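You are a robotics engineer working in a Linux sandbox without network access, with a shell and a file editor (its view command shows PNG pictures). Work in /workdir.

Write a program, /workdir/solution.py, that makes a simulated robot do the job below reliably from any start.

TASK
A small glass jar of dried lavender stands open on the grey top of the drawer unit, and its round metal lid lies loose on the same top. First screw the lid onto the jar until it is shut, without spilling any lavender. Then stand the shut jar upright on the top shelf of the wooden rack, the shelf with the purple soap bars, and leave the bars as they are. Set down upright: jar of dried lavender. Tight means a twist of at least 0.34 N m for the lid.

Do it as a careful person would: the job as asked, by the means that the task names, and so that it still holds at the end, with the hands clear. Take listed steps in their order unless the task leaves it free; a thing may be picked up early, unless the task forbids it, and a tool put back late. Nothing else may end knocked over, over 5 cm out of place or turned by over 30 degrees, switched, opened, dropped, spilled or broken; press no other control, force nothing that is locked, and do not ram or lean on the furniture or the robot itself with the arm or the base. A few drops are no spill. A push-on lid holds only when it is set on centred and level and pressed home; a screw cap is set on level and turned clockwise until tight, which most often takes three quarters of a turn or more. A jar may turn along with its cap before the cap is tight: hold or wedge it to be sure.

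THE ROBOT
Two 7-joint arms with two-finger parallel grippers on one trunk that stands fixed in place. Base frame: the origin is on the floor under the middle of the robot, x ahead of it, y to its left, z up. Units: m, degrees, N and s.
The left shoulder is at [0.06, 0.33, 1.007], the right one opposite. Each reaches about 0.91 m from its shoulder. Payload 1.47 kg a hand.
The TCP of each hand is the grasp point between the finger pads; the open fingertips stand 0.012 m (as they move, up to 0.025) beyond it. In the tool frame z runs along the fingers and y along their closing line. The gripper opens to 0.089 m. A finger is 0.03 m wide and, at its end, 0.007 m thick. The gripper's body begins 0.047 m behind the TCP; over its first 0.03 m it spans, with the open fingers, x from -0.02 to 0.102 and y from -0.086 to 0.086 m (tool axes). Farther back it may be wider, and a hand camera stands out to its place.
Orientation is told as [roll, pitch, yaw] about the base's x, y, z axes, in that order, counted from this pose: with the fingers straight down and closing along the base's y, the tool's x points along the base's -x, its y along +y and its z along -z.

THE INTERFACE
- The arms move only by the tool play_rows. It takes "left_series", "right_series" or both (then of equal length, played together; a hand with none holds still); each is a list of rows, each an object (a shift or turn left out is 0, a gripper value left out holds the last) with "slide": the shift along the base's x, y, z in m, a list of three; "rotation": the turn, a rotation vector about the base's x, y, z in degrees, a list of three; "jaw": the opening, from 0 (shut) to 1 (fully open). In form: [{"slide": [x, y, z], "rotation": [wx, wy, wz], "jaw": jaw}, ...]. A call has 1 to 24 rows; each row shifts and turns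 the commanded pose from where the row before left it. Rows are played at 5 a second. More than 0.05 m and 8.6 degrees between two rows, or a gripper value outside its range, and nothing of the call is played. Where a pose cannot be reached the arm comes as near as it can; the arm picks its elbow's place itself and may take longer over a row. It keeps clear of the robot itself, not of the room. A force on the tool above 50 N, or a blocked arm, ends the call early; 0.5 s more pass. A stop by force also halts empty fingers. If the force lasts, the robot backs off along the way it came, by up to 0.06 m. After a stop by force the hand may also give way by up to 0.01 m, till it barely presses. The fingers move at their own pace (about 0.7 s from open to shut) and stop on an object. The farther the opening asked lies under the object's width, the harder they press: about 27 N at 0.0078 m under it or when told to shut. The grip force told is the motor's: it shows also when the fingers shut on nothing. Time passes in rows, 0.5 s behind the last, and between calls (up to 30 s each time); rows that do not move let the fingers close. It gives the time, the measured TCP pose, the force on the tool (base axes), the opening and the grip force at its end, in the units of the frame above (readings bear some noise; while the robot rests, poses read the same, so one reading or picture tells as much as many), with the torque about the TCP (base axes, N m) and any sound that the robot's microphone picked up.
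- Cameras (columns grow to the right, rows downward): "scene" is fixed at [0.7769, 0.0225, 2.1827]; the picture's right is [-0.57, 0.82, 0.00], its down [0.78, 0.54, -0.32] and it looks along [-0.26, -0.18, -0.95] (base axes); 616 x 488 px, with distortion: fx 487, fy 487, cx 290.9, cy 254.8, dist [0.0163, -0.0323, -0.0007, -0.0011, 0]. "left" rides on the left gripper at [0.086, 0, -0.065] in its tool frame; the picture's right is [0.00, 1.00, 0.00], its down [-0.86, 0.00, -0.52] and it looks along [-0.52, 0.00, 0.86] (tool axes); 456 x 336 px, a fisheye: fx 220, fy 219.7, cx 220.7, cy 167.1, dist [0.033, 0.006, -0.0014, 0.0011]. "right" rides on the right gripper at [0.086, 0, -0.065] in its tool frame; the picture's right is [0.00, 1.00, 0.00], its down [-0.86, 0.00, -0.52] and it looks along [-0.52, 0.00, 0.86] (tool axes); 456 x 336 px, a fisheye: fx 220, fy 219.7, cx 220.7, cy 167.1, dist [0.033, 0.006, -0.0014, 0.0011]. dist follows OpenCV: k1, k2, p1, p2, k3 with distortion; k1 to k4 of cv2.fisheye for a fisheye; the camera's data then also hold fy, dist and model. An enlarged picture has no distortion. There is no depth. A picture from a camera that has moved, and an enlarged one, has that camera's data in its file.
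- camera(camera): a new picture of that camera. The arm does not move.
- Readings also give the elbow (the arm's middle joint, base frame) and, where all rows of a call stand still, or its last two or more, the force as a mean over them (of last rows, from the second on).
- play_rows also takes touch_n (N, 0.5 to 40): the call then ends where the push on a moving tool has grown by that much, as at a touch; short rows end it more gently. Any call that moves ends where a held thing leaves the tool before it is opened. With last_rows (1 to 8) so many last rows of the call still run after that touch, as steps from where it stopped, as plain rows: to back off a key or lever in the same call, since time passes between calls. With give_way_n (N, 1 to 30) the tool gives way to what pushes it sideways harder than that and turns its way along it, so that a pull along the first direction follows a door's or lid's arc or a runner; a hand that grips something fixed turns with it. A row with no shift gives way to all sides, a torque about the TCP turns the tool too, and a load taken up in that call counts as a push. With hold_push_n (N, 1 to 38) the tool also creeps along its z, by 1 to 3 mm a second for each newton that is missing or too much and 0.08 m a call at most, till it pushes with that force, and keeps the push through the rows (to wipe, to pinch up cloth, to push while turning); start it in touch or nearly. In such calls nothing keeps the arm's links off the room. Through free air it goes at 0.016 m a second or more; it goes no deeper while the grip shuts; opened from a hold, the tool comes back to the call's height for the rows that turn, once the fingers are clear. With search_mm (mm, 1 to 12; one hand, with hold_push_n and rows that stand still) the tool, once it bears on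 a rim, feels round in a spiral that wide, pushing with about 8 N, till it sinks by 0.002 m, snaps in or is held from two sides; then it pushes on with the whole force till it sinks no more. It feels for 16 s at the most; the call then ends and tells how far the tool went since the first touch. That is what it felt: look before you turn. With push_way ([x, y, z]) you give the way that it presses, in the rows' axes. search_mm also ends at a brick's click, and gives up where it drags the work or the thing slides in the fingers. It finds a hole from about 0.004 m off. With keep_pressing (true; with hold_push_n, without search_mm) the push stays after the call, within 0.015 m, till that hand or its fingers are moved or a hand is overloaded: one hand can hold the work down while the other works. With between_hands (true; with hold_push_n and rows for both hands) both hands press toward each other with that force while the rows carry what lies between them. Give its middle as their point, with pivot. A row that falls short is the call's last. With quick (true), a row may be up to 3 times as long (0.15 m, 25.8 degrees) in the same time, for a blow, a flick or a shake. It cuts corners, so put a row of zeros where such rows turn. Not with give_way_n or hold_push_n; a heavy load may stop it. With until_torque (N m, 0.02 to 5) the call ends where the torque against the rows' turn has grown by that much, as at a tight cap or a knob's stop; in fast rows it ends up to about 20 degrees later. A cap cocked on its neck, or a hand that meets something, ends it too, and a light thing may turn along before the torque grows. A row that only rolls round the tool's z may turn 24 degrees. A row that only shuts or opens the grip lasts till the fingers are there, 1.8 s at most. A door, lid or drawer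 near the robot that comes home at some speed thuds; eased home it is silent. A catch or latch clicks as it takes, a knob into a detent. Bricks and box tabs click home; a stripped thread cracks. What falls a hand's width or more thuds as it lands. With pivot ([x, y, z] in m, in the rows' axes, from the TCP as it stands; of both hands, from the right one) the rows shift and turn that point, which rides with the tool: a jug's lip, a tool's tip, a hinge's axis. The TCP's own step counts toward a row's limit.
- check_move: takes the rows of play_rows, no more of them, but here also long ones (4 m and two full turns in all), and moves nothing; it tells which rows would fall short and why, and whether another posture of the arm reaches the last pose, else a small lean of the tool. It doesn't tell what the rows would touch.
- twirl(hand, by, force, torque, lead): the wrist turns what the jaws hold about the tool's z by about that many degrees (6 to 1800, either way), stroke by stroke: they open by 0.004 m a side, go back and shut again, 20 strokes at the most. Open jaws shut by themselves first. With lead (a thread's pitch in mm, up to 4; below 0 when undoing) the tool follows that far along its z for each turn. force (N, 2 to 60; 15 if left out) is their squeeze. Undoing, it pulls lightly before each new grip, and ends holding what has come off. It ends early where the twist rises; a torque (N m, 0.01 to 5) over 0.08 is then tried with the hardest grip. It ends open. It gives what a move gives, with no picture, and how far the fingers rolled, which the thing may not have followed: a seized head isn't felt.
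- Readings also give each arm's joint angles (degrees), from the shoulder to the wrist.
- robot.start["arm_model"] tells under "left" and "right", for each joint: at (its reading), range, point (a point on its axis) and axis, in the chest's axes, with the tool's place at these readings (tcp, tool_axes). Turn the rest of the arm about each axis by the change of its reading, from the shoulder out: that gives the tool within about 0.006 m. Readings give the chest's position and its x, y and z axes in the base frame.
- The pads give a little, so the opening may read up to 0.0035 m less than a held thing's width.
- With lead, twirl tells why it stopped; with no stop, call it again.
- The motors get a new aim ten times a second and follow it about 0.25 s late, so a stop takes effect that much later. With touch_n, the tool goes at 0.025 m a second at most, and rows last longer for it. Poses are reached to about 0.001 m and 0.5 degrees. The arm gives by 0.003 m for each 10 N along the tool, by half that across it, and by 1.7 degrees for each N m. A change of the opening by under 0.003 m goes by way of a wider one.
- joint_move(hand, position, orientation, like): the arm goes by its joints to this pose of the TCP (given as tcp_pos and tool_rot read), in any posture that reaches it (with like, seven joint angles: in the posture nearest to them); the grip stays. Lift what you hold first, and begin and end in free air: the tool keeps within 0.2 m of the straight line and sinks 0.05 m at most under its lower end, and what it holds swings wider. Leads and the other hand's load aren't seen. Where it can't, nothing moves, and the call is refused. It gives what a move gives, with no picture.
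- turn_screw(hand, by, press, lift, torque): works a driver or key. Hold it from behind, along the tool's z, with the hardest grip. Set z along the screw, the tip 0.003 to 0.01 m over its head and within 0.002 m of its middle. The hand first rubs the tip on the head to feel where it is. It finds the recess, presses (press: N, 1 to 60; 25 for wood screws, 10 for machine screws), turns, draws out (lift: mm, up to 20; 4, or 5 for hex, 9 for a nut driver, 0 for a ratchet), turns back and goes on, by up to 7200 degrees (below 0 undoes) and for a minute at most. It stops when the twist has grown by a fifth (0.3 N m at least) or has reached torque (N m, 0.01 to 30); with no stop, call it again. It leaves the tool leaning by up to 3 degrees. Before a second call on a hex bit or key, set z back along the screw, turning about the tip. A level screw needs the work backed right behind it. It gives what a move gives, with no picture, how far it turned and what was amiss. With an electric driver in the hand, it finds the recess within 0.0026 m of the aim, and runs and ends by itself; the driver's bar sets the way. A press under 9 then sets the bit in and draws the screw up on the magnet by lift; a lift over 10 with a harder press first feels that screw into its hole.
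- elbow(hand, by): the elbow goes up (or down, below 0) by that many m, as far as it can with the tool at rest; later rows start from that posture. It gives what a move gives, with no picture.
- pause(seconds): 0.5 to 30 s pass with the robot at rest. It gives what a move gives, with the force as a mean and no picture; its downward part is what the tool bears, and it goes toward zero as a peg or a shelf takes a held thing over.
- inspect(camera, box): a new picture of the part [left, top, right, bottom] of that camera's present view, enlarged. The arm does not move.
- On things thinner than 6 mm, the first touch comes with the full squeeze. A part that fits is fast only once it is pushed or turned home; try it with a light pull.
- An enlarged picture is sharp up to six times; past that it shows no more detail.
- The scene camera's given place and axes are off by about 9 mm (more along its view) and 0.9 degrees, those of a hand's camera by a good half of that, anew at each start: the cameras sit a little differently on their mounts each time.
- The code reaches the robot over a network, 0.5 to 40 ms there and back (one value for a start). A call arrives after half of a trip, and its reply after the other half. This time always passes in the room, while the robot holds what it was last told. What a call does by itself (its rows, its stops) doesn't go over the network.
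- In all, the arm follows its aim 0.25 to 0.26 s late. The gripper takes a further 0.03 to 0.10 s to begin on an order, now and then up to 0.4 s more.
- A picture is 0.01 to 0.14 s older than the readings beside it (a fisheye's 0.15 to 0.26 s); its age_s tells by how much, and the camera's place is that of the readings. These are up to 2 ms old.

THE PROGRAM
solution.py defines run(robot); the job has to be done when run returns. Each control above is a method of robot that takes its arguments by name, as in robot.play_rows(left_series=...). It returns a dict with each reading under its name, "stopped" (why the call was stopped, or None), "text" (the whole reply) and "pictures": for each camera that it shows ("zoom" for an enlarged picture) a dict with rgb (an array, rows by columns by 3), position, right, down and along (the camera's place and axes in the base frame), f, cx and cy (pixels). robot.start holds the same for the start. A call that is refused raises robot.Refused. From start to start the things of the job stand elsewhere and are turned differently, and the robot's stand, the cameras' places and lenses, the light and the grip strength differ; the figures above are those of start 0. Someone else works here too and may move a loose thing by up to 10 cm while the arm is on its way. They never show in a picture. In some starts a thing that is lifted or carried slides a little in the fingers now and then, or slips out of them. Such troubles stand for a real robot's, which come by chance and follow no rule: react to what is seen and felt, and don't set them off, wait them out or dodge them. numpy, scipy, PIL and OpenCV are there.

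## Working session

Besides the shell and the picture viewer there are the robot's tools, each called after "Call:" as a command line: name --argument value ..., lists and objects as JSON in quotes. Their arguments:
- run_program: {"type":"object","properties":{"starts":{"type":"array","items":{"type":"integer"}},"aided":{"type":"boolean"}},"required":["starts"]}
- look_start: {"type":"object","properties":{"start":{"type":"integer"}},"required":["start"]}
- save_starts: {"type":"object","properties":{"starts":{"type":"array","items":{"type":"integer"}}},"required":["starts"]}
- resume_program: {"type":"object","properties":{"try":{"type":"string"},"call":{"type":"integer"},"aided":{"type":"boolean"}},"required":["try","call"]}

Start 0 reads:
t: 0.0
left_tcp_pos: [0.3268, 0.3302, 1.2296]
left_tool_rot: [0.0, 0.0, 0.0]
left_ft_force: [0.5, -0.4, 1.2]
left_ft_torque: [-0.01, -0.04, 0.0]
left_grip_width: 0.0889
left_grip_force: 0.0
left_joint angles: [81.3, -48.5, -32.4, 97.6, -28.5, 122.7, -137.9]
left_elbow: [0.0604, 0.5252, 1.2337]
right_tcp_pos: [0.3271, -0.3302, 1.2294]
right_tool_rot: [0.0, 0.0, 0.0]
right_ft_force: [0.0, -0.4, 0.0]
right_ft_torque: [0.01, -0.04, 0.02]
right_grip_width: 0.0887
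right_grip_force: 0.0
right_joint angles: [60.4, -40.2, -28.5, 99.1, -20.0, 116.0, -151.2]
right_elbow: [0.0089, -0.476, 1.2629]
chest position: [-0.0, 0.0002, 1.0069]
chest axes: [[1.0, 0.0, 0.0], [0.0, 1.0, 0.0], [0.0, 0.0, 1.0]]
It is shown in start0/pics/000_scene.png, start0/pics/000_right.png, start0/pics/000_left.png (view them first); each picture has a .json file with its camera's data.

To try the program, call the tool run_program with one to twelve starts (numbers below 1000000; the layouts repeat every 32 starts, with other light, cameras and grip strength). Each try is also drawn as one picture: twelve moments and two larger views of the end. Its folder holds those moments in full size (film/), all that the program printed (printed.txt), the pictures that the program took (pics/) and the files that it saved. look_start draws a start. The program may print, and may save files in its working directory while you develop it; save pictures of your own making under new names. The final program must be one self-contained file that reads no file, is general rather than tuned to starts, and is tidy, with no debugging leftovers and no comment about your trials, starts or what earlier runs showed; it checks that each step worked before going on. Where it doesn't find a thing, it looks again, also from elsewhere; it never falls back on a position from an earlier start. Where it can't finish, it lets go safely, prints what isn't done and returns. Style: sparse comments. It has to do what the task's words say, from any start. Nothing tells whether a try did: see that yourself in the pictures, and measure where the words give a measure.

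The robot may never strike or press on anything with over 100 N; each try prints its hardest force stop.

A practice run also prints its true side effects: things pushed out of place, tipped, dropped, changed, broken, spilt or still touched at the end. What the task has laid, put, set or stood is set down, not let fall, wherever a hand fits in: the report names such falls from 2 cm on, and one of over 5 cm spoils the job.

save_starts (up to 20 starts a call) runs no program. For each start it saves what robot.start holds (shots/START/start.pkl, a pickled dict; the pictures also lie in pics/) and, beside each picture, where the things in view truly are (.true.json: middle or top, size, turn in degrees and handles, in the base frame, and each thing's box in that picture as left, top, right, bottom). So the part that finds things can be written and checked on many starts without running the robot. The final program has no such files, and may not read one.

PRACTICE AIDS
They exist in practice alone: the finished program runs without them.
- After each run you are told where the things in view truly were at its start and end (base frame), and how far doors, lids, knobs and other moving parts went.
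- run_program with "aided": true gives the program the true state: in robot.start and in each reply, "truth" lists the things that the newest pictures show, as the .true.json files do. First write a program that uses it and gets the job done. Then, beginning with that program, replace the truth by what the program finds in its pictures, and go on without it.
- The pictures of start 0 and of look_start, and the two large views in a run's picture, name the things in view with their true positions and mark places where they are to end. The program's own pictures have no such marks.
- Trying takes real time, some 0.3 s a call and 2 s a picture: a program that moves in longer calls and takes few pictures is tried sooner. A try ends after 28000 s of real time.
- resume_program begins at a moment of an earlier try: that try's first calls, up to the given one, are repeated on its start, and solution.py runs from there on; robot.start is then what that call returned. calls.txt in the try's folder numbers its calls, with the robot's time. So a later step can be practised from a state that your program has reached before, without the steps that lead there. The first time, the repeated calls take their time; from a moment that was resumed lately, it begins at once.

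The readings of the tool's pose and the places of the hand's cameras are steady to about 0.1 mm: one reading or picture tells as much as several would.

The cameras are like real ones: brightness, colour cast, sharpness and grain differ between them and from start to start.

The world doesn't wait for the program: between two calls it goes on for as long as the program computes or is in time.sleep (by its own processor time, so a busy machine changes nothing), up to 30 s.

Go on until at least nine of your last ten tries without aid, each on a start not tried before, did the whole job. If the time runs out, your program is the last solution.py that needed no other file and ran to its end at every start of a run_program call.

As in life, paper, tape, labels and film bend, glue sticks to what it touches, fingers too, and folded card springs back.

```bash
cd /workdir; ls -laR . | head -50; cat start0/pics/*.json; nproc; free -g; python3 -c "import cv2, scipy, numpy; print(cv2.__version__, scipy.__version__, numpy.__version__)"; pip list 2>/dev/null
```

```text
.:
total 16
drwxr-xr-x  4 agent agent 4096 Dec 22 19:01 .
drwxr-xr-x 22 root  root  4096 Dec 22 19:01 ..
drwxr-xr-x  2 agent agent 4096 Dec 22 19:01 pics
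drwxr-xr-x  3 agent agent 4096 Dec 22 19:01 start0

./pics:
total 8
drwxr-xr-x 2 agent agent 4096 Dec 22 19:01 .
drwxr-xr-x 4 agent agent 4096 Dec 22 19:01 ..

./start0:
total 12
drwxr-xr-x 3 agent agent 4096 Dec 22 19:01 .
drwxr-xr-x 4 agent agent 4096 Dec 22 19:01 ..
drwxr-xr-x 2 agent agent 4096 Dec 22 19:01 pics

./start0/pics:
total 920
drwxr-xr-x 2 agent agent   4096 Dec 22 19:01 .
drwxr-xr-x 3 agent agent   4096 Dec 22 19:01 ..
-rw-r--r-- 1 agent agent    267 Jan  1  1970 000_left.json
-rw-r--r-- 1 agent agent 249445 Jan  1  1970 000_left.png
-rw-r--r-- 1 agent agent    269 Jan  1  1970 000_right.json
-rw-r--r-- 1 agent agent 224862 Jan  1  1970 000_right.png
-rw-r--r-- 1 agent agent    277 Jan  1  1970 000_scene.json
-rw-r--r-- 1 agent agent 442636 Jan  1  1970 000_scene.png
{"position": [0.2404, 0.3304, 1.2942], "right": [-0.0015, 1.0, 0.0012], "down": [0.856, 0.0008, 0.5171], "along": [0.5171, 0.0019, -0.856], "f": 220.0, "cx": 220.7, "cy": 167.1, "fy": 219.7, "dist": [0.033, 0.006, -0.0014, 0.0011], "model": "fisheye", "age_s": 0.186}{"position": [0.2403, -0.33, 1.2933], "right": [-0.0013, 1.0, -0.0003], "down": [0.8558, 0.0013, 0.5173], "along": [0.5173, 0.0004, -0.8558], "f": 220.0, "cx": 220.7, "cy": 167.1, "fy": 219.7, "dist": [0.033, 0.006, -0.0014, 0.0011], "model": "fisheye", "age_s": 0.168}{"position": [0.7769, 0.0225, 2.1827], "right": [-0.5741, 0.8188, 0.0], "down": [0.7761, 0.5441, -0.3189], "along": [-0.2611, -0.183, -0.9478], "f": 487.0, "cx": 290.9, "cy": 254.8, "fy": 487.0, "dist": [0.0163, -0.0323, -0.0007, -0.0011, 0], "model": "radial", "age_s": 0.106}2
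               total        used        free      shared  buff/cache   available
Mem:               3           0           3           0           0           3
Swap:              0           0           0
4.12.0 1.16.1 2.3.5
```

View /workdir/start0/pics/000_scene.png

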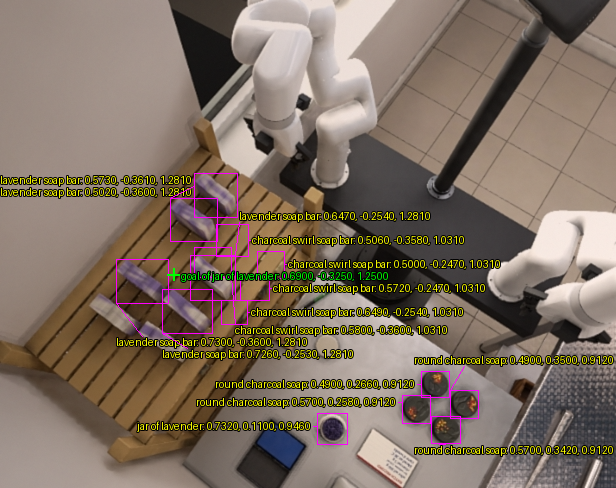

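View /workdir/start0/pics/000_right.png

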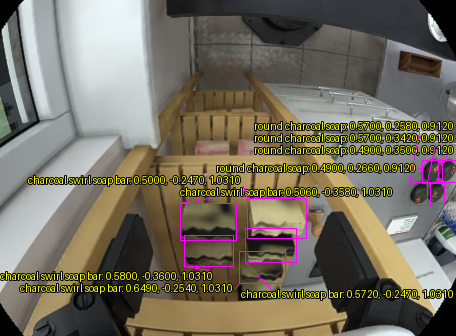

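View /workdir/start0/pics/000_left.png

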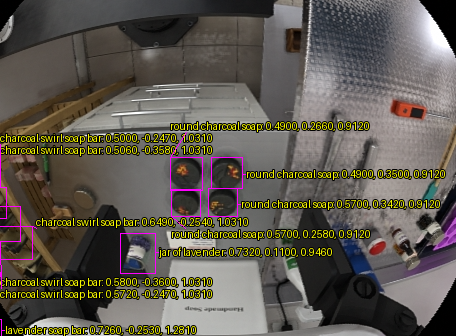

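Call:
save_starts --starts '[0,1,2,3,4,5,6,7,8,9,10,11,12,13,14,15]'

```text
shots/0: start.pkl, pics/000_scene.true.json, pics/000_right.true.json, pics/000_left.true.json
shots/1: start.pkl, pics/000_scene.true.json, pics/000_right.true.json, pics/000_left.true.json
shots/2: start.pkl, pics/000_scene.true.json, pics/000_right.true.json, pics/000_left.true.json
shots/3: start.pkl, pics/000_scene.true.json, pics/000_right.true.json, pics/000_left.true.json
shots/4: start.pkl, pics/000_scene.true.json, pics/000_right.true.json, pics/000_left.true.json
shots/5: start.pkl, pics/000_scene.true.json, pics/000_right.true.json, pics/000_left.true.json
shots/6: start.pkl, pics/000_scene.true.json, pics/000_right.true.json, pics/000_left.true.json
shots/7: start.pkl, pics/000_scene.true.json, pics/000_right.true.json, pics/000_left.true.json
shots/8: start.pkl, pics/000_scene.true.json, pics/000_right.true.json, pics/000_left.true.json
shots/9: start.pkl, pics/000_scene.true.json, pics/000_right.true.json, pics/000_left.true.json
shots/10: start.pkl, pics/000_scene.true.json, pics/000_right.true.json, pics/000_left.true.json
shots/11: start.pkl, pics/000_scene.true.json, pics/000_right.true.json, pics/000_left.true.json
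shots/12: start.pkl, pics/000_scene.true.json, pics/000_right.true.json, pics/000_left.true.json
shots/13: start.pkl, pics/000_scene.true.json, pics/000_right.true.json, pics/000_left.true.json
shots/14: start.pkl, pics/000_scene.true.json, pics/000_right.true.json, pics/000_left.true.json
shots/15: start.pkl, pics/000_scene.true.json, pics/000_right.true.json, pics/000_left.true.json
```

Call:
look_start --start 1

```text
t: 0.0
left_tcp_pos: [0.3269, 0.3303, 1.2296]
left_tool_rot: [0.0, 0.0, 0.0]
left_ft_force: [0.0, 0.9, -0.2]
left_ft_torque: [-0.02, 0.0, -0.02]
left_grip_width: 0.0889
left_grip_force: 0.1
left_joint angles: [81.3, -48.5, -32.4, 97.6, -28.5, 122.7, -137.9]
left_elbow: [0.059, 0.5187, 1.2329]
right_tcp_pos: [0.3269, -0.33, 1.2294]
right_tool_rot: [0.0, 0.0, 0.0]
right_ft_force: [-0.5, -0.7, 0.0]
right_ft_torque: [0.01, 0.02, -0.01]
right_grip_width: 0.0888
right_grip_force: 0.1
right_joint angles: [60.4, -40.2, -28.5, 99.1, -20.0, 116.0, -151.2]
right_elbow: [0.0067, -0.4762, 1.26]
chest position: [-0.0, 0.0001, 1.007]
chest axes: [[1.0, 0.0, 0.0], [0.0, 1.0, 0.0], [0.0, 0.0, 1.0]]
pictures: runs/002_start1/pics/000_scene.png, runs/002_start1/pics/000_right.png, runs/002_start1/pics/000_left.png
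```

```bash
cd /workdir; ls -R shots/0; for f in shots/0/pics/*.true.json; do echo $f; cat $f; echo; done; python3 -c "
import pickle
s=pickle.load(open('shots/0/start.pkl','rb'))
for k,v in s.items():
    if k=='pictures':
        for c,p in v.items(): print(c,{a:(b if a!='rgb' else b.shape) for a,b in p.items()})
    else: print(k,repr(v))
"
```

```text
shots/0:
pics
start.pkl

shots/0/pics:
000_left.json
000_left.png
000_left.true.json
000_right.json
000_right.png
000_right.true.json
000_scene.json
000_scene.png
000_scene.true.json
shots/0/pics/000_left.true.json
{"time_s": 0.0, "things": [{"name": "jar of lavender", "centre": [0.732, 0.11, 0.946], "size": [0.068, 0.068, 0.093], "yaw": -56.0, "tilt": 0, "foot_top_z": [0.9, 0.993], "box": [120, 233, 155, 273]}, {"name": "top shelf of the curing rack", "top": [0.69, -0.325, 1.25], "size": [0.28, 0.5], "yaw": -90.0}, {"name": "lavender soap bar", "centre": [0.502, -0.36, 1.281], "size": [0.085, 0.028, 0.061], "yaw": -95.0, "tilt": 0, "foot_top_z": [1.25, 1.311]}, {"name": "lavender soap bar", "centre": [0.573, -0.361, 1.281], "size": [0.085, 0.028, 0.061], "yaw": -90.0, "tilt": 0, "foot_top_z": [1.25, 1.311]}, {"name": "charcoal swirl soap bar", "centre": [0.506, -0.358, 1.031], "size": [0.085, 0.026, 0.061], "yaw": -91.0, "tilt": 0, "foot_top_z": [1.0, 1.061], "box": [-41, 188, -18, 215]}, {"name": "charcoal swirl soap bar", "centre": [0.5, -0.247, 1.031], "size": [0.085, 0.029, 0.061], "yaw": -92.0, "tilt": 0, "foot_top_z": [1.0, 1.061], "box": [-32, 187, 6, 218]}, {"name": "charcoal swirl soap bar", "centre": [0.58, -0.36, 1.031], "size": [0.085, 0.027, 0.061], "yaw": -85.0, "tilt": 0, "foot_top_z": [1.0, 1.061], "box": [-34, 207, -4, 236]}, {"name": "charcoal swirl soap bar", "centre": [0.572, -0.247, 1.031], "size":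 [0.085, 0.026, 0.061], "yaw": -84.0, "tilt": 0, "foot_top_z": [1.0, 1.061], "box": [-18, 206, 20, 241]}, {"name": "lavender soap bar", "centre": [0.647, -0.254, 1.281], "size": [0.085, 0.026, 0.061], "yaw": -95.0, "tilt": 0, "foot_top_z": [1.25, 1.311]}, {"name": "round charcoal soap", "centre": [0.49, 0.35, 0.912], "size": [0.065, 0.065, 0.024], "yaw": -90.0, "tilt": 0, "foot_top_z": [0.9, 0.924], "box": [211, 157, 242, 188]}, {"name": "round charcoal soap", "centre": [0.49, 0.266, 0.912], "size": [0.065, 0.065, 0.024], "yaw": -20.0, "tilt": 0, "foot_top_z": [0.9, 0.924], "box": [170, 157, 202, 190]}, {"name": "charcoal swirl soap bar", "centre": [0.649, -0.254, 1.031], "size": [0.085, 0.027, 0.061], "yaw": -87.0, "tilt": 0, "foot_top_z": [1.0, 1.061], "box": [-5, 226, 32, 259]}, {"name": "round charcoal soap", "centre": [0.57, 0.342, 0.912], "size": [0.065, 0.065, 0.024], "yaw": 50.0, "tilt": 0, "foot_top_z": [0.9, 0.924], "box": [208, 188, 237, 216]}, {"name": "round charcoal soap", "centre": [0.57, 0.258, 0.912], "size": [0.065, 0.065, 0.024], "yaw": 120.0, "tilt": 0, "foot_top_z": [0.9, 0.924], "box": [171, 189, 200, 216]}, {"name": "lavender soap bar", "centre": [0.73, -0.36, 1.281], "size": [0.085, 0.028, 0.061], "yaw": -90.0, "tilt": 0, "foot_top_z": [1.25, 1.311]}, {"name": "lavender soap bar", "centre": [0.726, -0.253, 1.281], "size": [0.085, 0.027, 0.061], "yaw": -93.0, "tilt": 0, "foot_top_z": [1.25, 1.311], "box": [-14, 319, 1, 336]}]}
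shots/0/pics/000_right.true.json
{"time_s": 0.0, "things": [{"name": "jar of lavender", "centre": [0.732, 0.11, 0.946], "size": [0.068, 0.068, 0.093], "yaw": -56.0, "tilt": 0, "foot_top_z": [0.9, 0.993]}, {"name": "top shelf of the curing rack", "top": [0.69, -0.325, 1.25], "size": [0.28, 0.5], "yaw": -90.0}, {"name": "lavender soap bar", "centre": [0.502, -0.36, 1.281], "size": [0.085, 0.028, 0.061], "yaw": -95.0, "tilt": 0, "foot_top_z": [1.25, 1.311]}, {"name": "lavender soap bar", "centre": [0.573, -0.361, 1.281], "size": [0.085, 0.028, 0.061], "yaw": -90.0, "tilt": 0, "foot_top_z": [1.25, 1.311]}, {"name": "charcoal swirl soap bar", "centre": [0.506, -0.358, 1.031], "size": [0.085, 0.026, 0.061], "yaw": -91.0, "tilt": 0, "foot_top_z": [1.0, 1.061], "box": [180, 203, 236, 240]}, {"name": "charcoal swirl soap bar", "centre": [0.5, -0.247, 1.031], "size": [0.085, 0.029, 0.061], "yaw": -92.0, "tilt": 0, "foot_top_z": [1.0, 1.061], "box": [247, 198, 306, 238]}, {"name": "charcoal swirl soap bar", "centre": [0.58, -0.36, 1.031], "size": [0.085, 0.027, 0.061], "yaw": -85.0, "tilt": 0, "foot_top_z": [1.0, 1.061], "box": [184, 235, 233, 266]}, {"name": "charcoal swirl soap bar", "centre": [0.572, -0.247, 1.031], "size": [0.085, 0.026, 0.061], "yaw": -84.0, "tilt": 0, "foot_top_z": [1.0, 1.061], "box": [245, 228, 296, 262]}, {"name": "lavender soap bar", "centre": [0.647, -0.254, 1.281], "size": [0.085, 0.026, 0.061], "yaw": -95.0, "tilt": 0, "foot_top_z": [1.25, 1.311]}, {"name": "round charcoal soap", "centre": [0.49, 0.35, 0.912], "size": [0.065, 0.065, 0.024], "yaw": -90.0, "tilt": 0, "foot_top_z": [0.9, 0.924], "box": [438, 160, 456, 182]}, {"name": "round charcoal soap", "centre": [0.49, 0.266, 0.912], "size": [0.065, 0.065, 0.024], "yaw": -20.0, "tilt": 0, "foot_top_z":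 [0.9, 0.924], "box": [422, 160, 442, 183]}, {"name": "charcoal swirl soap bar", "centre": [0.649, -0.254, 1.031], "size": [0.085, 0.027, 0.061], "yaw": -87.0, "tilt": 0, "foot_top_z": [1.0, 1.061], "box": [239, 251, 285, 283]}, {"name": "round charcoal soap", "centre": [0.57, 0.342, 0.912], "size": [0.065, 0.065, 0.024], "yaw": 50.0, "tilt": 0, "foot_top_z": [0.9, 0.924], "box": [427, 182, 444, 203]}, {"name": "round charcoal soap", "centre": [0.57, 0.258, 0.912], "size": [0.065, 0.065, 0.024], "yaw": 120.0, "tilt": 0, "foot_top_z": [0.9, 0.924], "box": [409, 182, 430, 205]}, {"name": "lavender soap bar", "centre": [0.73, -0.36, 1.281], "size": [0.085, 0.028, 0.061], "yaw": -90.0, "tilt": 0, "foot_top_z": [1.25, 1.311]}, {"name": "lavender soap bar", "centre": [0.726, -0.253, 1.281], "size": [0.085, 0.027, 0.061], "yaw": -93.0, "tilt": 0, "foot_top_z": [1.25, 1.311]}]}
shots/0/pics/000_scene.true.json
{"time_s": 0.0, "things": [{"name": "jar of lavender", "centre": [0.732, 0.11, 0.946], "size": [0.068, 0.068, 0.093], "yaw": -56.0, "tilt": 0, "foot_top_z": [0.9, 0.993], "box": [317, 413, 347, 444]}, {"name": "top shelf of the curing rack", "top": [0.69, -0.325, 1.25], "size": [0.28, 0.5], "yaw": -90.0}, {"name": "lavender soap bar", "centre": [0.502, -0.36, 1.281], "size": [0.085, 0.028, 0.061], "yaw": -95.0, "tilt": 0, "foot_top_z": [1.25, 1.311], "box": [194, 173, 237, 217]}, {"name": "lavender soap bar", "centre": [0.573, -0.361, 1.281], "size": [0.085, 0.028, 0.061], "yaw": -90.0, "tilt": 0, "foot_top_z": [1.25, 1.311], "box": [170, 198, 217, 241]}, {"name": "charcoal swirl soap bar", "centre": [0.506, -0.358, 1.031], "size": [0.085, 0.026, 0.061], "yaw": -91.0, "tilt": 0, "foot_top_z": [1.0, 1.061], "box": [216, 224, 248, 256]}, {"name": "charcoal swirl soap bar", "centre":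 [0.5, -0.247, 1.031], "size": [0.085, 0.029, 0.061], "yaw": -92.0, "tilt": 0, "foot_top_z": [1.0, 1.061], "box": [257, 251, 284, 278]}, {"name": "charcoal swirl soap bar", "centre": [0.58, -0.36, 1.031], "size": [0.085, 0.027, 0.061], "yaw": -85.0, "tilt": 0, "foot_top_z": [1.0, 1.061], "box": [194, 247, 231, 277]}, {"name": "charcoal swirl soap bar", "centre": [0.572, -0.247, 1.031], "size": [0.085, 0.026, 0.061], "yaw": -84.0, "tilt": 0, "foot_top_z": [1.0, 1.061], "box": [240, 275, 269, 300]}, {"name": "lavender soap bar", "centre": [0.647, -0.254, 1.281], "size": [0.085, 0.026, 0.061], "yaw": -95.0, "tilt": 0, "foot_top_z": [1.25, 1.311], "box": [190, 255, 235, 300]}, {"name": "round charcoal soap", "centre": [0.49, 0.35, 0.912], "size": [0.065, 0.065, 0.024], "yaw": -90.0, "tilt": 0, "foot_top_z": [0.9, 0.924], "box": [450, 390, 478, 418]}, {"name": "round charcoal soap", "centre": [0.49, 0.266, 0.912], "size": [0.065, 0.065, 0.024], "yaw": -20.0, "tilt": 0, "foot_top_z": [0.9, 0.924], "box": [421, 371, 449, 397]}, {"name": "charcoal swirl soap bar", "centre": [0.649, -0.254, 1.031], "size": [0.085, 0.027, 0.061], "yaw": -87.0, "tilt": 0, "foot_top_z": [1.0, 1.061], "box": [221, 300, 247, 324]}, {"name": "round charcoal soap", "centre": [0.57, 0.342, 0.912], "size": [0.065, 0.065, 0.024], "yaw": 50.0, "tilt": 0, "foot_top_z": [0.9, 0.924], "box": [431, 416, 460, 443]}, {"name": "round charcoal soap", "centre": [0.57, 0.258, 0.912], "size": [0.065, 0.065, 0.024], "yaw": 120.0, "tilt": 0, "foot_top_z": [0.9, 0.924], "box": [402, 395, 430, 423]}, {"name": "lavender soap bar", "centre": [0.73, -0.36, 1.281], "size": [0.085, 0.028, 0.061], "yaw": -90.0, "tilt": 0, "foot_top_z": [1.25, 1.311], "box": [116, 259, 168, 303]}, {"name": "lavender soap bar", "centre": [0.726,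 -0.253, 1.281], "size": [0.085, 0.027, 0.061], "yaw": -93.0, "tilt": 0, "foot_top_z": [1.25, 1.311], "box": [162, 289, 212, 333]}]}
stopped None
text 't: 0.0\nleft_tcp_pos: [0.3268, 0.3302, 1.2296]\nleft_tool_rot: [0.0, 0.0, 0.0]\nleft_ft_force: [0.5, -0.4, 1.2]\nleft_ft_torque: [-0.01, -0.04, 0.0]\nleft_grip_width: 0.0889\nleft_grip_force: 0.0\nleft_joint angles: [81.3, -48.5, -32.4, 97.6, -28.5, 122.7, -137.9]\nleft_elbow: [0.0604, 0.5252, 1.2337]\nright_tcp_pos: [0.3271, -0.3302, 1.2294]\nright_tool_rot: [0.0, 0.0, 0.0]\nright_ft_force: [0.0, -0.4, 0.0]\nright_ft_torque: [0.01, -0.04, 0.02]\nright_grip_width: 0.0887\nright_grip_force: 0.0\nright_joint angles: [60.4, -40.2, -28.5, 99.1, -20.0, 116.0, -151.2]\nright_elbow: [0.0089, -0.476, 1.2629]\nchest position: [-0.0, 0.0002, 1.0069]\nchest axes: [[1.0, 0.0, 0.0], [0.0, 1.0, 0.0], [0.0, 0.0, 1.0]]'
t 0.0
left_tcp_pos [0.3268, 0.3302, 1.2296]
left_tool_rot [0.0, 0.0, 0.0]
left_ft_force [0.5, -0.4, 1.2]
left_ft_torque [-0.01, -0.04, 0.0]
left_grip_width 0.0889
left_grip_force 0.0
left_joint angles [81.3, -48.5, -32.4, 97.6, -28.5, 122.7, -137.9]
left_elbow [0.0604, 0.5252, 1.2337]
right_tcp_pos [0.3271, -0.3302, 1.2294]
right_tool_rot [0.0, 0.0, 0.0]
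right_ft_force [0.0, -0.4, 0.0]
right_ft_torque [0.01, -0.04, 0.02]
right_grip_width 0.0887
right_grip_force 0.0
right_joint angles [60.4, -40.2, -28.5, 99.1, -20.0, 116.0, -151.2]
right_elbow [0.0089, -0.476, 1.2629]
chest position [-0.0, 0.0002, 1.0069]
chest axes [[1.0, 0.0, 0.0], [0.0, 1.0, 0.0], [0.0, 0.0, 1.0]]
scene {'position': array([0.7769, 0.0225, 2.1827]), 'right': array([-0.5741,  0.8188,  0.    ]), 'down': array([ 0.7761,  0.5441, -0.3189]), 'along': array([-0.2611, -0.183 , -0.9478]), 'f': 487.0, 'cx': 290.9, 'cy': 254.8, 'fy': 487.0, 'dist': array([ 0.0163, -0.0323, -0.0007, -0.0011,  0.    ]), 'model': 'radial', 'age_s': 0.106, 'rgb': (488, 616, 3)}
right {'position': array([ 0.2403, -0.33  ,  1.2933]), 'right': array([-1.3e-03,  1.0e+00, -3.0e-04]), 'down': array([0.8558, 0.0013, 0.5173]), 'along': array([ 5.173e-01,  4.000e-04, -8.558e-01]), 'f': 220.0, 'cx': 220.7, 'cy': 167.1, 'fy': 219.7, 'dist': array([ 0.033 ,  0.006 , -0.0014,  0.0011]), 'model': 'fisheye', 'age_s': 0.168, 'rgb': (336, 456, 3)}
left {'position': array([0.2404, 0.3304, 1.2942]), 'right': array([-0.0015,  1.    ,  0.0012]), 'down': array([8.560e-01, 8.000e-04, 5.171e-01]), 'along': array([ 0.5171,  0.0019, -0.856 ]), 'f': 220.0, 'cx': 220.7, 'cy': 167.1, 'fy': 219.7, 'dist': array([ 0.033 ,  0.006 , -0.0014,  0.0011]), 'model': 'fisheye', 'age_s': 0.186, 'rgb': (336, 456, 3)}
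arm_model {'left': {'at': [81.25, -48.51, -32.45, 97.56, -28.51, 122.67, -137.93], 'range': [[-175.0, 175.0], [-116.0, 118.0], [-175.0, 175.0], [-3.0, 181.0], [-175.0, 175.0], [-95.0, 178.0], [-175.0, 175.0]], 'point': [[0.06, 0.33, 0.0], [0.06, 0.33, 0.0], [0.0266, 0.5469, 0.1941], [0.0589, 0.5222, 0.2273], [0.2705, 0.381, 0.4694], [0.2705, 0.381, 0.4694], [0.3269, 0.3301, 0.3724]], 'axis': [[0.0, 0.0, -1.0], [0.9884, 0.1521, 0.0], [0.1139, -0.7404, -0.6625], [0.78, 0.4797, -0.4019], [-0.625, 0.5643, -0.5394], [0.6701, 0.7423, 0.0001], [0.0003, -0.0004, 1.0]], 'slides': [False, False, False, False, False, False, False], 'tcp': [0.3268, 0.3302, 0.2226], 'tool_axes': [[-1.0, 0.0001, 0.0003], [0.0001, 1.0, 0.0004], [-0.0003, 0.0004, -1.0]]}, 'right': {'at': [60.37, -40.18, -28.49, 99.15, -20.05, 116.01, -151.22], 'range': [[-175.0, 175.0], [-116.0, 118.0], [-175.0, 175.0], [-3.0, 181.0], [-175.0, 175.0], [-95.0, 178.0], [-175.0, 175.0]], 'point': [[0.06, -0.33, 0.0], [0.06, -0.33, 0.0], [-0.0334, -0.4943, 0.2239], [0.0057, -0.476, 0.2536], [0.2604, -0.3665, 0.4692], [0.2604, -0.3665, 0.4692], [0.327, -0.3299, 0.3722]], 'axis': [[0.0, 0.0, 1.0], [-0.8693, 0.4944, 0.0], [-0.3189, -0.5608, 0.7641], [-0.5839, 0.7513, 0.3077], [0.7878, 0.4327, 0.4383], [-0.4812, 0.8766, -0.0004], [0.0, -0.0005, -1.0]], 'slides': [False, False, False, False, False, False, False], 'tcp': [0.327, -0.33, 0.2224], 'tool_axes': [[-1.0, 0.0003, 0.0], [0.0003, 1.0, -0.0005], [0.0, -0.0005, -1.0]]}}
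```

Call:
save_starts --starts '[16,17,18,19,20,21,22,23,24,25,26,27,28,29,30,31]'

```text
shots/16: start.pkl, pics/000_scene.true.json, pics/000_right.true.json, pics/000_left.true.json
shots/17: start.pkl, pics/000_scene.true.json, pics/000_right.true.json, pics/000_left.true.json
shots/18: start.pkl, pics/000_scene.true.json, pics/000_right.true.json, pics/000_left.true.json
shots/19: start.pkl, pics/000_scene.true.json, pics/000_right.true.json, pics/000_left.true.json
shots/20: start.pkl, pics/000_scene.true.json, pics/000_right.true.json, pics/000_left.true.json
shots/21: start.pkl, pics/000_scene.true.json, pics/000_right.true.json, pics/000_left.true.json
shots/22: start.pkl, pics/000_scene.true.json, pics/000_right.true.json, pics/000_left.true.json
shots/23: start.pkl, pics/000_scene.true.json, pics/000_right.true.json, pics/000_left.true.json
shots/24: start.pkl, pics/000_scene.true.json, pics/000_right.true.json, pics/000_left.true.json
shots/25: start.pkl, pics/000_scene.true.json, pics/000_right.true.json, pics/000_left.true.json
shots/26: start.pkl, pics/000_scene.true.json, pics/000_right.true.json, pics/000_left.true.json
shots/27: start.pkl, pics/000_scene.true.json, pics/000_right.true.json, pics/000_left.true.json
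shots/28: start.pkl, pics/000_scene.true.json, pics/000_right.true.json, pics/000_left.true.json
shots/29: start.pkl, pics/000_scene.true.json, pics/000_right.true.json, pics/000_left.true.json
shots/30: start.pkl, pics/000_scene.true.json, pics/000_right.true.json, pics/000_left.true.json
shots/31: start.pkl, pics/000_scene.true.json, pics/000_right.true.json, pics/000_left.true.json
```

```bash
mkdir -p /workdir/dev && cd /workdir/dev; cat > summ.py <<'E'
import pickle, json, numpy as np, cv2
ims=[]
for i in range(32):
    s=pickle.load(open(f'../shots/{i}/start.pkl','rb'))
    t=json.load(open(f'../shots/{i}/pics/000_scene.true.json'))['things']
    jar=[x for x in t if x['name'].startswith('jar')]
    sh=[x for x in t if 'shelf' in x['name']]
    names=sorted(set(x['name'] for x in t))
    print(i, [(j['centre'],j['size'],j['yaw']) for j in jar], [(x['top'],x['size'],x['yaw']) for x in sh], s['scene']['position'] if 'scene' in s else s['pictures']['scene']['position'], sum(x['name']=='lavender soap bar' for x in t))
    p=s.get('pictures',s)
    im=p['scene']['rgb'][:,:,::-1].copy()
    cv2.putText(im,str(i),(5,25),0,1,(0,255,0),2)
    ims.append(im)
print(s.keys())
for k in range(0,32,6):
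    g=ims[k:k+6]
    while len(g)<6: g.append(np.zeros_like(ims[0]))
    cv2.imwrite(f'sc{k//6}.png',np.vstack([np.hstack(g[:3]),np.hstack(g[3:])]))
E
python3 summ.py
```

```text
0 [([0.732, 0.11, 0.946], [0.068, 0.068, 0.093], -56.0)] [([0.69, -0.325, 1.25], [0.28, 0.5], -90.0)] [0.7769 0.0225 2.1827] 5
1 [([0.66, 0.133, 0.946], [0.068, 0.068, 0.093], 11.0)] [([0.69, -0.325, 1.25], [0.28, 0.5], -90.0)] [0.791  0.1074 2.1683] 5
2 [([0.682, 0.088, 0.946], [0.068, 0.068, 0.093], 126.0)] [([0.69, -0.325, 1.25], [0.28, 0.5], -90.0)] [ 0.3631 -0.1113  2.1588] 5
3 [([0.496, 0.211, 0.946], [0.068, 0.068, 0.093], -81.0)] [([0.74, -0.325, 1.25], [0.28, 0.5], -90.0)] [0.7243 0.1609 2.2061] 3
4 [([0.502, 0.199, 0.946], [0.068, 0.068, 0.093], 71.0)] [([0.69, -0.325, 1.25], [0.28, 0.5], -90.0)] [0.7206 0.2343 2.1633] 5
5 [([0.626, 0.233, 0.946], [0.068, 0.068, 0.093], -91.0)] [([0.89, -0.325, 1.25], [0.28, 0.5], -90.0)] [0.9847 0.0191 2.2281] 1
6 [([0.728, 0.07, 0.946], [0.068, 0.068, 0.093], -143.0)] [([0.69, -0.325, 1.25], [0.28, 0.5], -90.0)] [0.8216 0.1274 2.1581] 5
7 [([0.668, 0.167, 0.946], [0.068, 0.068, 0.093], -10.0)] [([0.69, -0.325, 1.25], [0.28, 0.5], -90.0)] [0.8512 0.2176 2.1268] 5
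8 [([0.669, 0.128, 0.946], [0.068, 0.068, 0.093], -108.0)] [([0.69, -0.325, 1.25], [0.28, 0.5], -90.0)] [ 0.785  -0.245   2.1688] 5
9 [([0.451, 0.181, 0.946], [0.068, 0.068, 0.093], 88.0)] [([0.69, -0.325, 1.25], [0.28, 0.5], -90.0)] [0.7159 0.0123 2.2233] 5
10 [([0.502, 0.13, 0.946], [0.068, 0.068, 0.093], 84.0)] [([0.69, -0.325, 1.25], [0.28, 0.5], -90.0)] [4.8560e-01 1.0000e-04 2.2115e+00] 5
11 [([0.508, 0.181, 0.946], [0.068, 0.068, 0.093], -92.0)] [([0.74, -0.325, 1.25], [0.28, 0.5], -90.0)] [ 0.8257 -0.3008  2.1852] 3
12 [([0.445, 0.111, 0.946], [0.068, 0.068, 0.093], -39.0)] [([0.69, -0.325, 1.25], [0.28, 0.5], -90.0)] [0.8126 0.0725 2.1979] 5
13 [([0.664, 0.182, 0.946], [0.068, 0.068, 0.093], -138.0)] [([0.69, -0.325, 1.25], [0.28, 0.5], -90.0)] [0.3575 0.0224 2.1539] 5
14 [([0.548, 0.209, 0.946], [0.068, 0.068, 0.093], -48.0)] [([0.74, -0.325, 1.25], [0.28, 0.5], -90.0)] [ 0.79   -0.3056  2.1762] 3
15 [([0.635, 0.196, 0.946], [0.068, 0.068, 0.093], 79.0)] [([0.69, -0.325, 1.25], [0.28, 0.5], -90.0)] [ 0.7963 -0.0611  2.1839] 5
16 [([0.752, 0.156, 0.946], [0.068, 0.068, 0.093], 81.0)] [([0.69, -0.325, 1.25], [0.28, 0.5], -90.0)] [ 0.7156 -0.0814  2.1947] 5
17 [([0.623, 0.094, 0.946], [0.068, 0.068, 0.093], 78.0)] [([0.69, -0.325, 1.25], [0.28, 0.5], -90.0)] [0.7886 0.1306 2.1638] 5
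18 [([0.485, 0.079, 0.946], [0.068, 0.068, 0.093], 7.0)] [([0.74, -0.325, 1.25], [0.28, 0.5], -90.0)] [0.8181 0.0223 2.2169] 3
19 [([0.488, 0.072, 0.946], [0.068, 0.068, 0.093], 52.0)] [([0.74, -0.325, 1.25], [0.28, 0.5], -90.0)] [ 0.7257 -0.117   2.2337] 3
20 [([0.486, 0.1, 0.946], [0.068, 0.068, 0.093], -120.0)] [([0.69, -0.325, 1.25], [0.28, 0.5], -90.0)] [ 0.215  -0.1385  2.1474] 5
21 [([0.529, 0.226, 0.946], [0.068, 0.068, 0.093], -5.0)] [([0.79, -0.325, 1.25], [0.28, 0.5], -90.0)] [ 0.8905 -0.1856  2.2102] 3
22 [([0.433, 0.103, 0.946], [0.068, 0.068, 0.093], 70.0)] [([0.69, -0.325, 1.25], [0.28, 0.5], -90.0)] [ 0.783  -0.2384  2.203 ] 5
23 [([0.672, 0.138, 0.946], [0.068, 0.068, 0.093], 39.0)] [([0.69, -0.325, 1.25], [0.28, 0.5], -90.0)] [ 0.4741 -0.1235  2.1841] 5
24 [([0.494, 0.139, 0.946], [0.068, 0.068, 0.093], -156.0)] [([0.69, -0.325, 1.25], [0.28, 0.5], -90.0)] [ 0.717  -0.1229  2.2131] 5
25 [([0.51, 0.153, 0.946], [0.068, 0.068, 0.093], 22.0)] [([0.69, -0.325, 1.25], [0.28, 0.5], -90.0)] [0.7427 0.0191 2.2033] 5
26 [([0.435, 0.122, 0.946], [0.068, 0.068, 0.093], -136.0)] [([0.69, -0.325, 1.25], [0.28, 0.5], -90.0)] [0.7492 0.0765 2.2142] 5
27 [([0.716, 0.19, 0.946], [0.068, 0.068, 0.093], -150.0)] [([0.69, -0.325, 1.25], [0.28, 0.5], -90.0)] [0.8431 0.0476 2.1671] 5
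28 [([0.503, 0.147, 0.946], [0.068, 0.068, 0.093], -102.0)] [([0.74, -0.325, 1.25], [0.28, 0.5], -90.0)] [0.7669 0.0345 2.2206] 3
29 [([0.709, 0.155, 0.946], [0.068, 0.068, 0.093], -170.0)] [([0.69, -0.325, 1.25], [0.28, 0.5], -90.0)] [ 0.54   -0.1494  2.1909] 5
30 [([0.702, 0.103, 0.946], [0.068, 0.068, 0.093], -73.0)] [([0.69, -0.325, 1.25], [0.28, 0.5], -90.0)] [0.7237 0.0131 2.1905] 5
31 [([0.632, 0.127, 0.946], [0.068, 0.068, 0.093], -84.0)] [([0.69, -0.325, 1.25], [0.28, 0.5], -90.0)] [0.86   0.1241 2.1493] 5
dict_keys(['stopped', 'text', 't', 'left_tcp_pos', 'left_tool_rot', 'left_ft_force', 'left_ft_torque', 'left_grip_width', 'left_grip_force', 'left_joint angles', 'left_elbow', 'right_tcp_pos', 'right_tool_rot', 'right_ft_force', 'right_ft_torque', 'right_grip_width', 'right_grip_force', 'right_joint angles', 'right_elbow', 'chest position', 'chest axes', 'pictures', 'arm_model'])
```

View /workdir/dev/sc0.png

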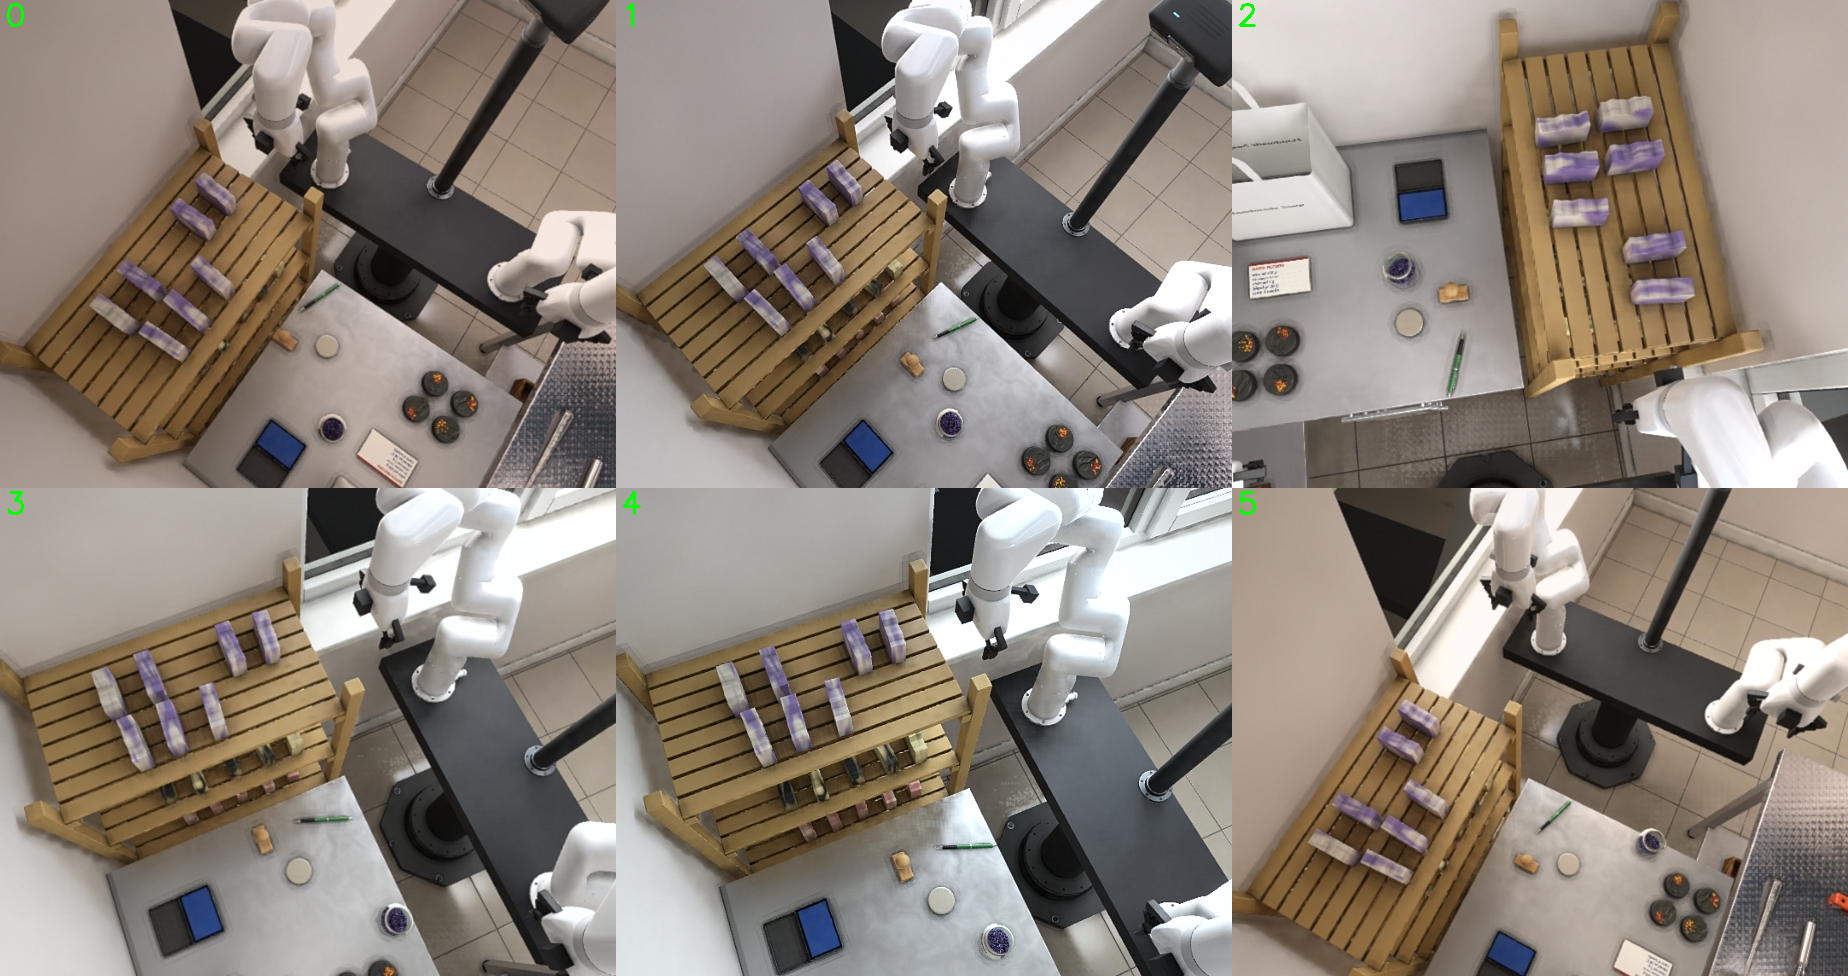

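View /workdir/dev/sc1.png

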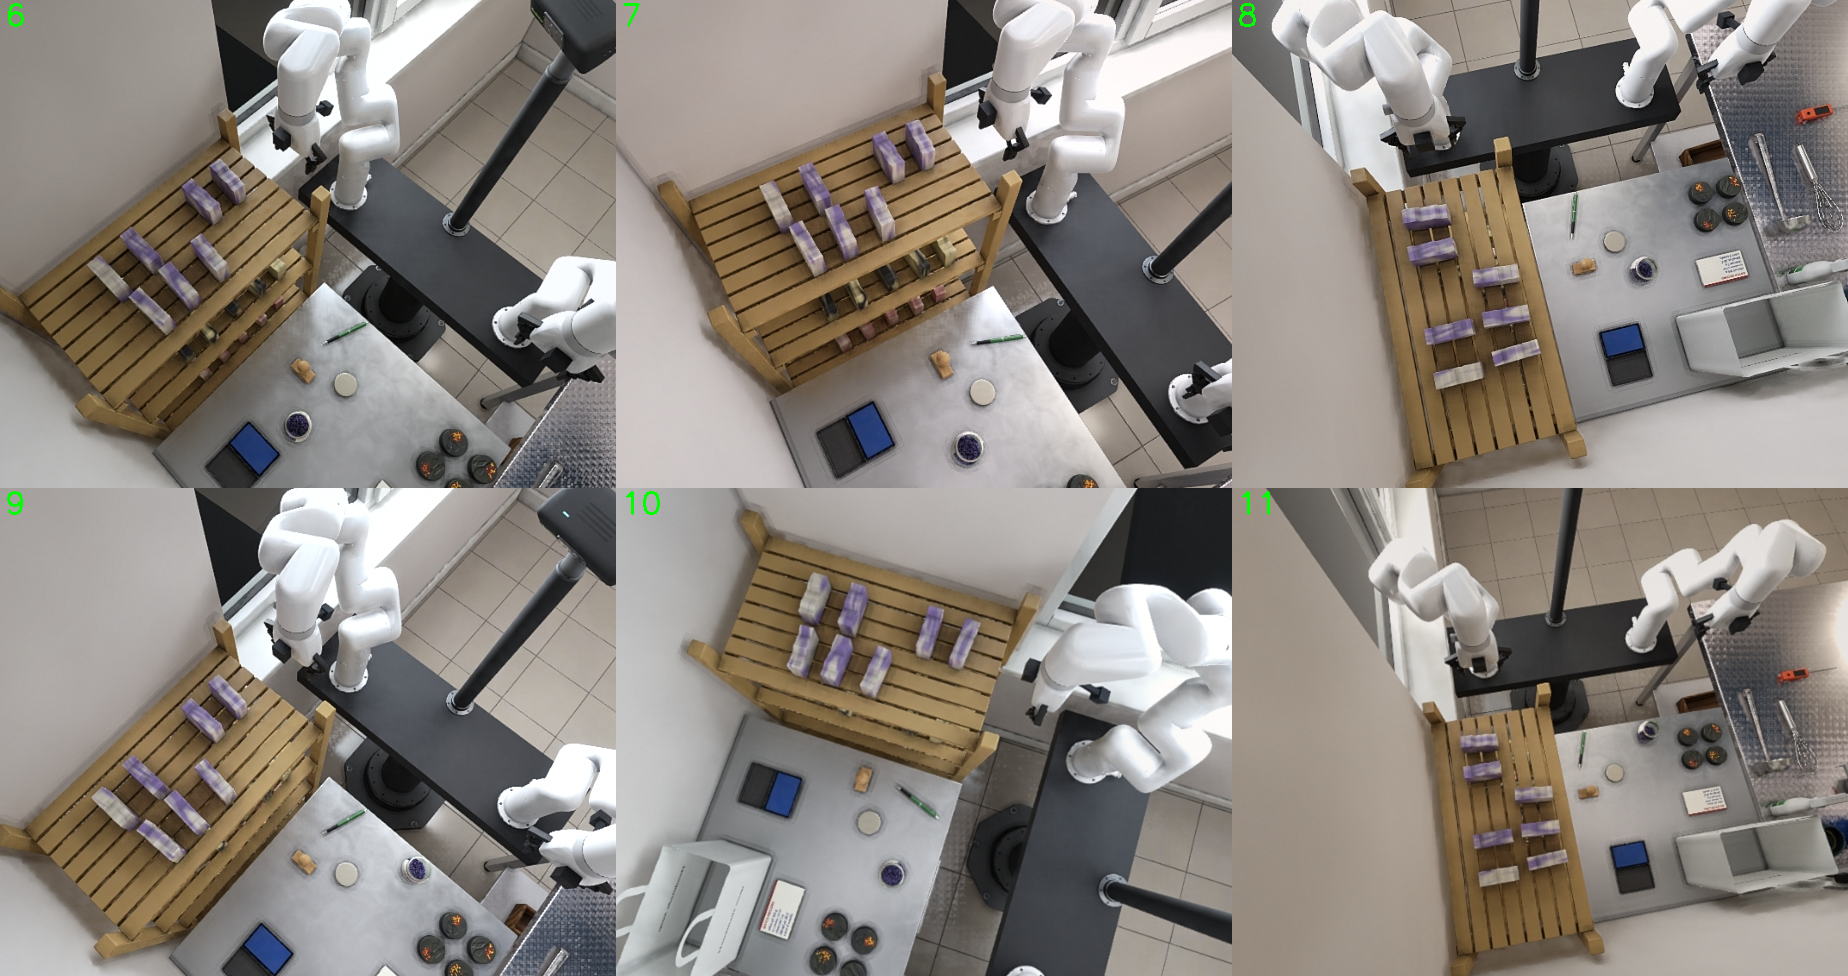

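View /workdir/dev/sc3.png

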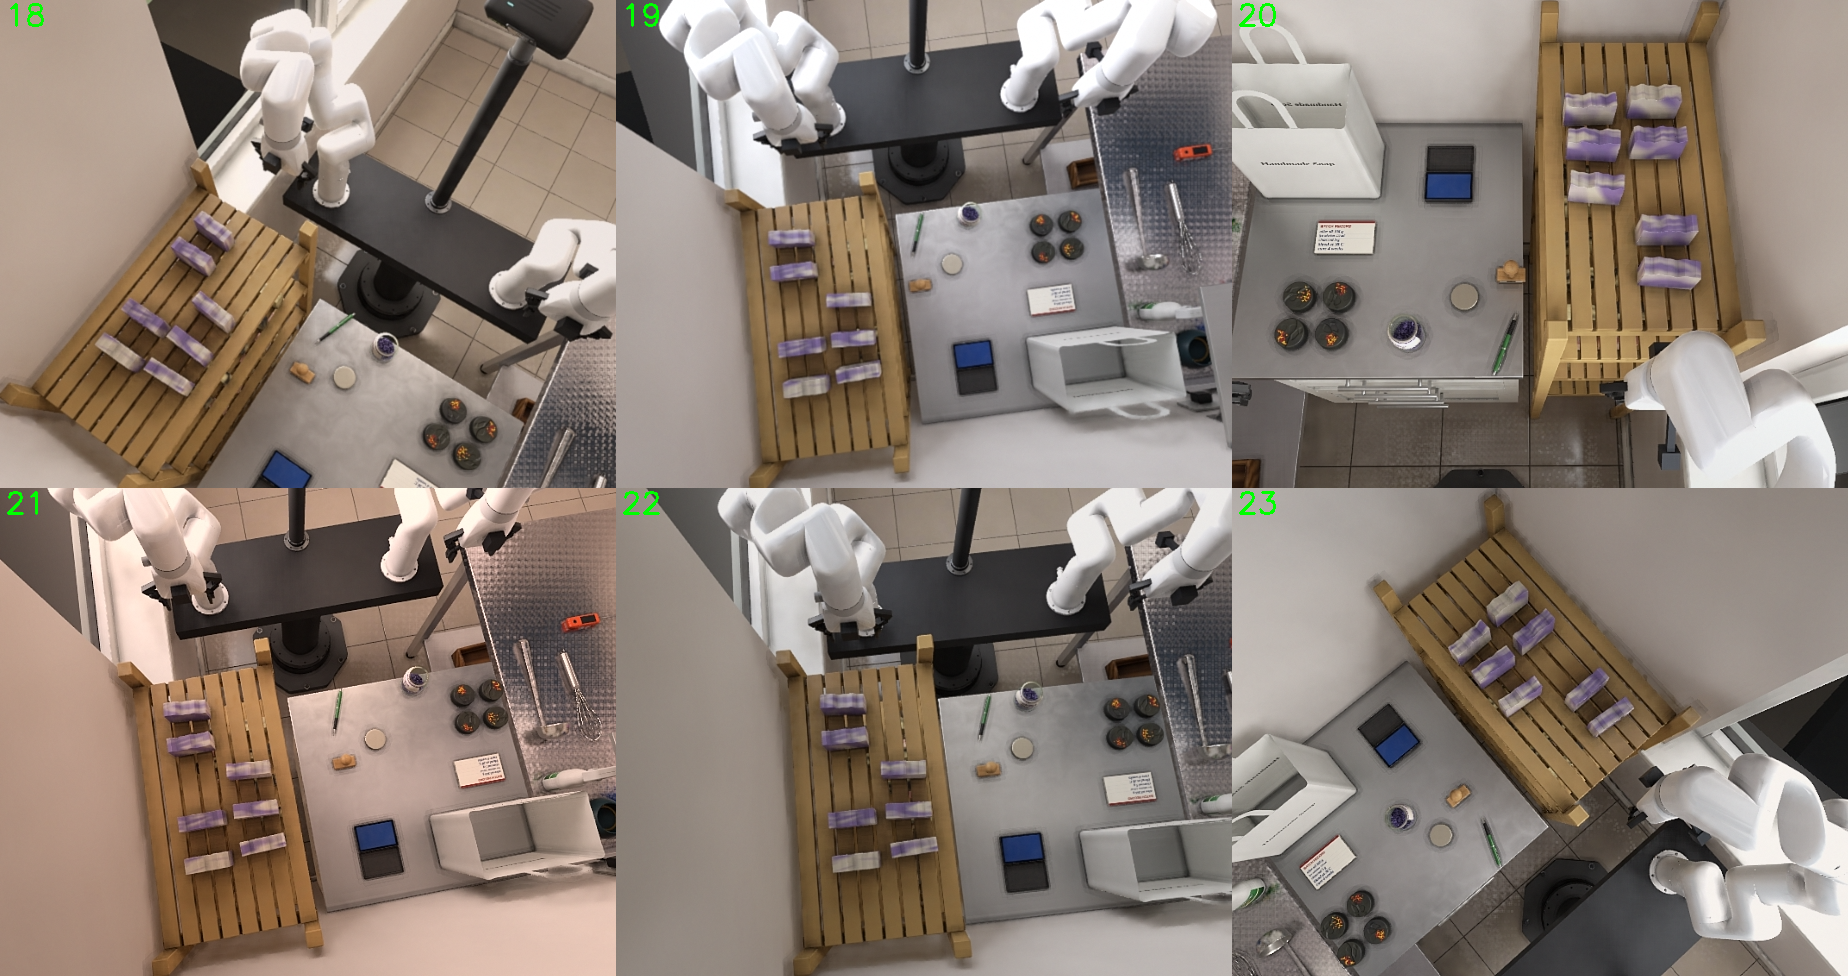

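```bash
cd /workdir; cat > solution.py <<'E'
import numpy as np, pickle
def run(robot):
    s=robot.start
    print(s.get('truth'))
    r=robot.inspect(camera='scene', box=[280,320,400,460])
    print(r['text'])
    print({k:v for k,v in r['pictures']['zoom'].items() if k!='rgb'}, r['pictures']['zoom']['rgb'].shape)
    r=robot.play_rows(left_series=[{'slide':[0.02,-0.025,-0.005]}]*10)
    print(r['text']); print(r.keys(), r['pictures'].keys())
    r=robot.inspect(camera='left', box=[150,100,330,280])
    print({k:v for k,v in r['pictures']['zoom'].items() if k!='rgb'}, r['pictures']['zoom']['rgb'].shape)
    r=robot.play_rows(left_series=[{'slide':[0.015,0.0,-0.01]}]*10)
    print(r['text'])
    r=robot.inspect(camera='left', box=[150,100,330,280])
    r=robot.check_move(right_series=[{'slide':[0,0.3,0.0]},{'slide':[0.2,0,-0.3]}])
    print(r['text']); print(r.keys())
    r=robot.check_move(right_series=[{'slide':[0,0.3,0.0]},{'slide':[0.7,0,-0.3]}])
    print(r['text']); print(r.keys())
    r=robot.pause(seconds=0.5)
    print(r['text']); print(r.keys())
    r=robot.camera(camera='scene')
    print(r['text']); print(r.keys())
E
```

```text
(no output)
```

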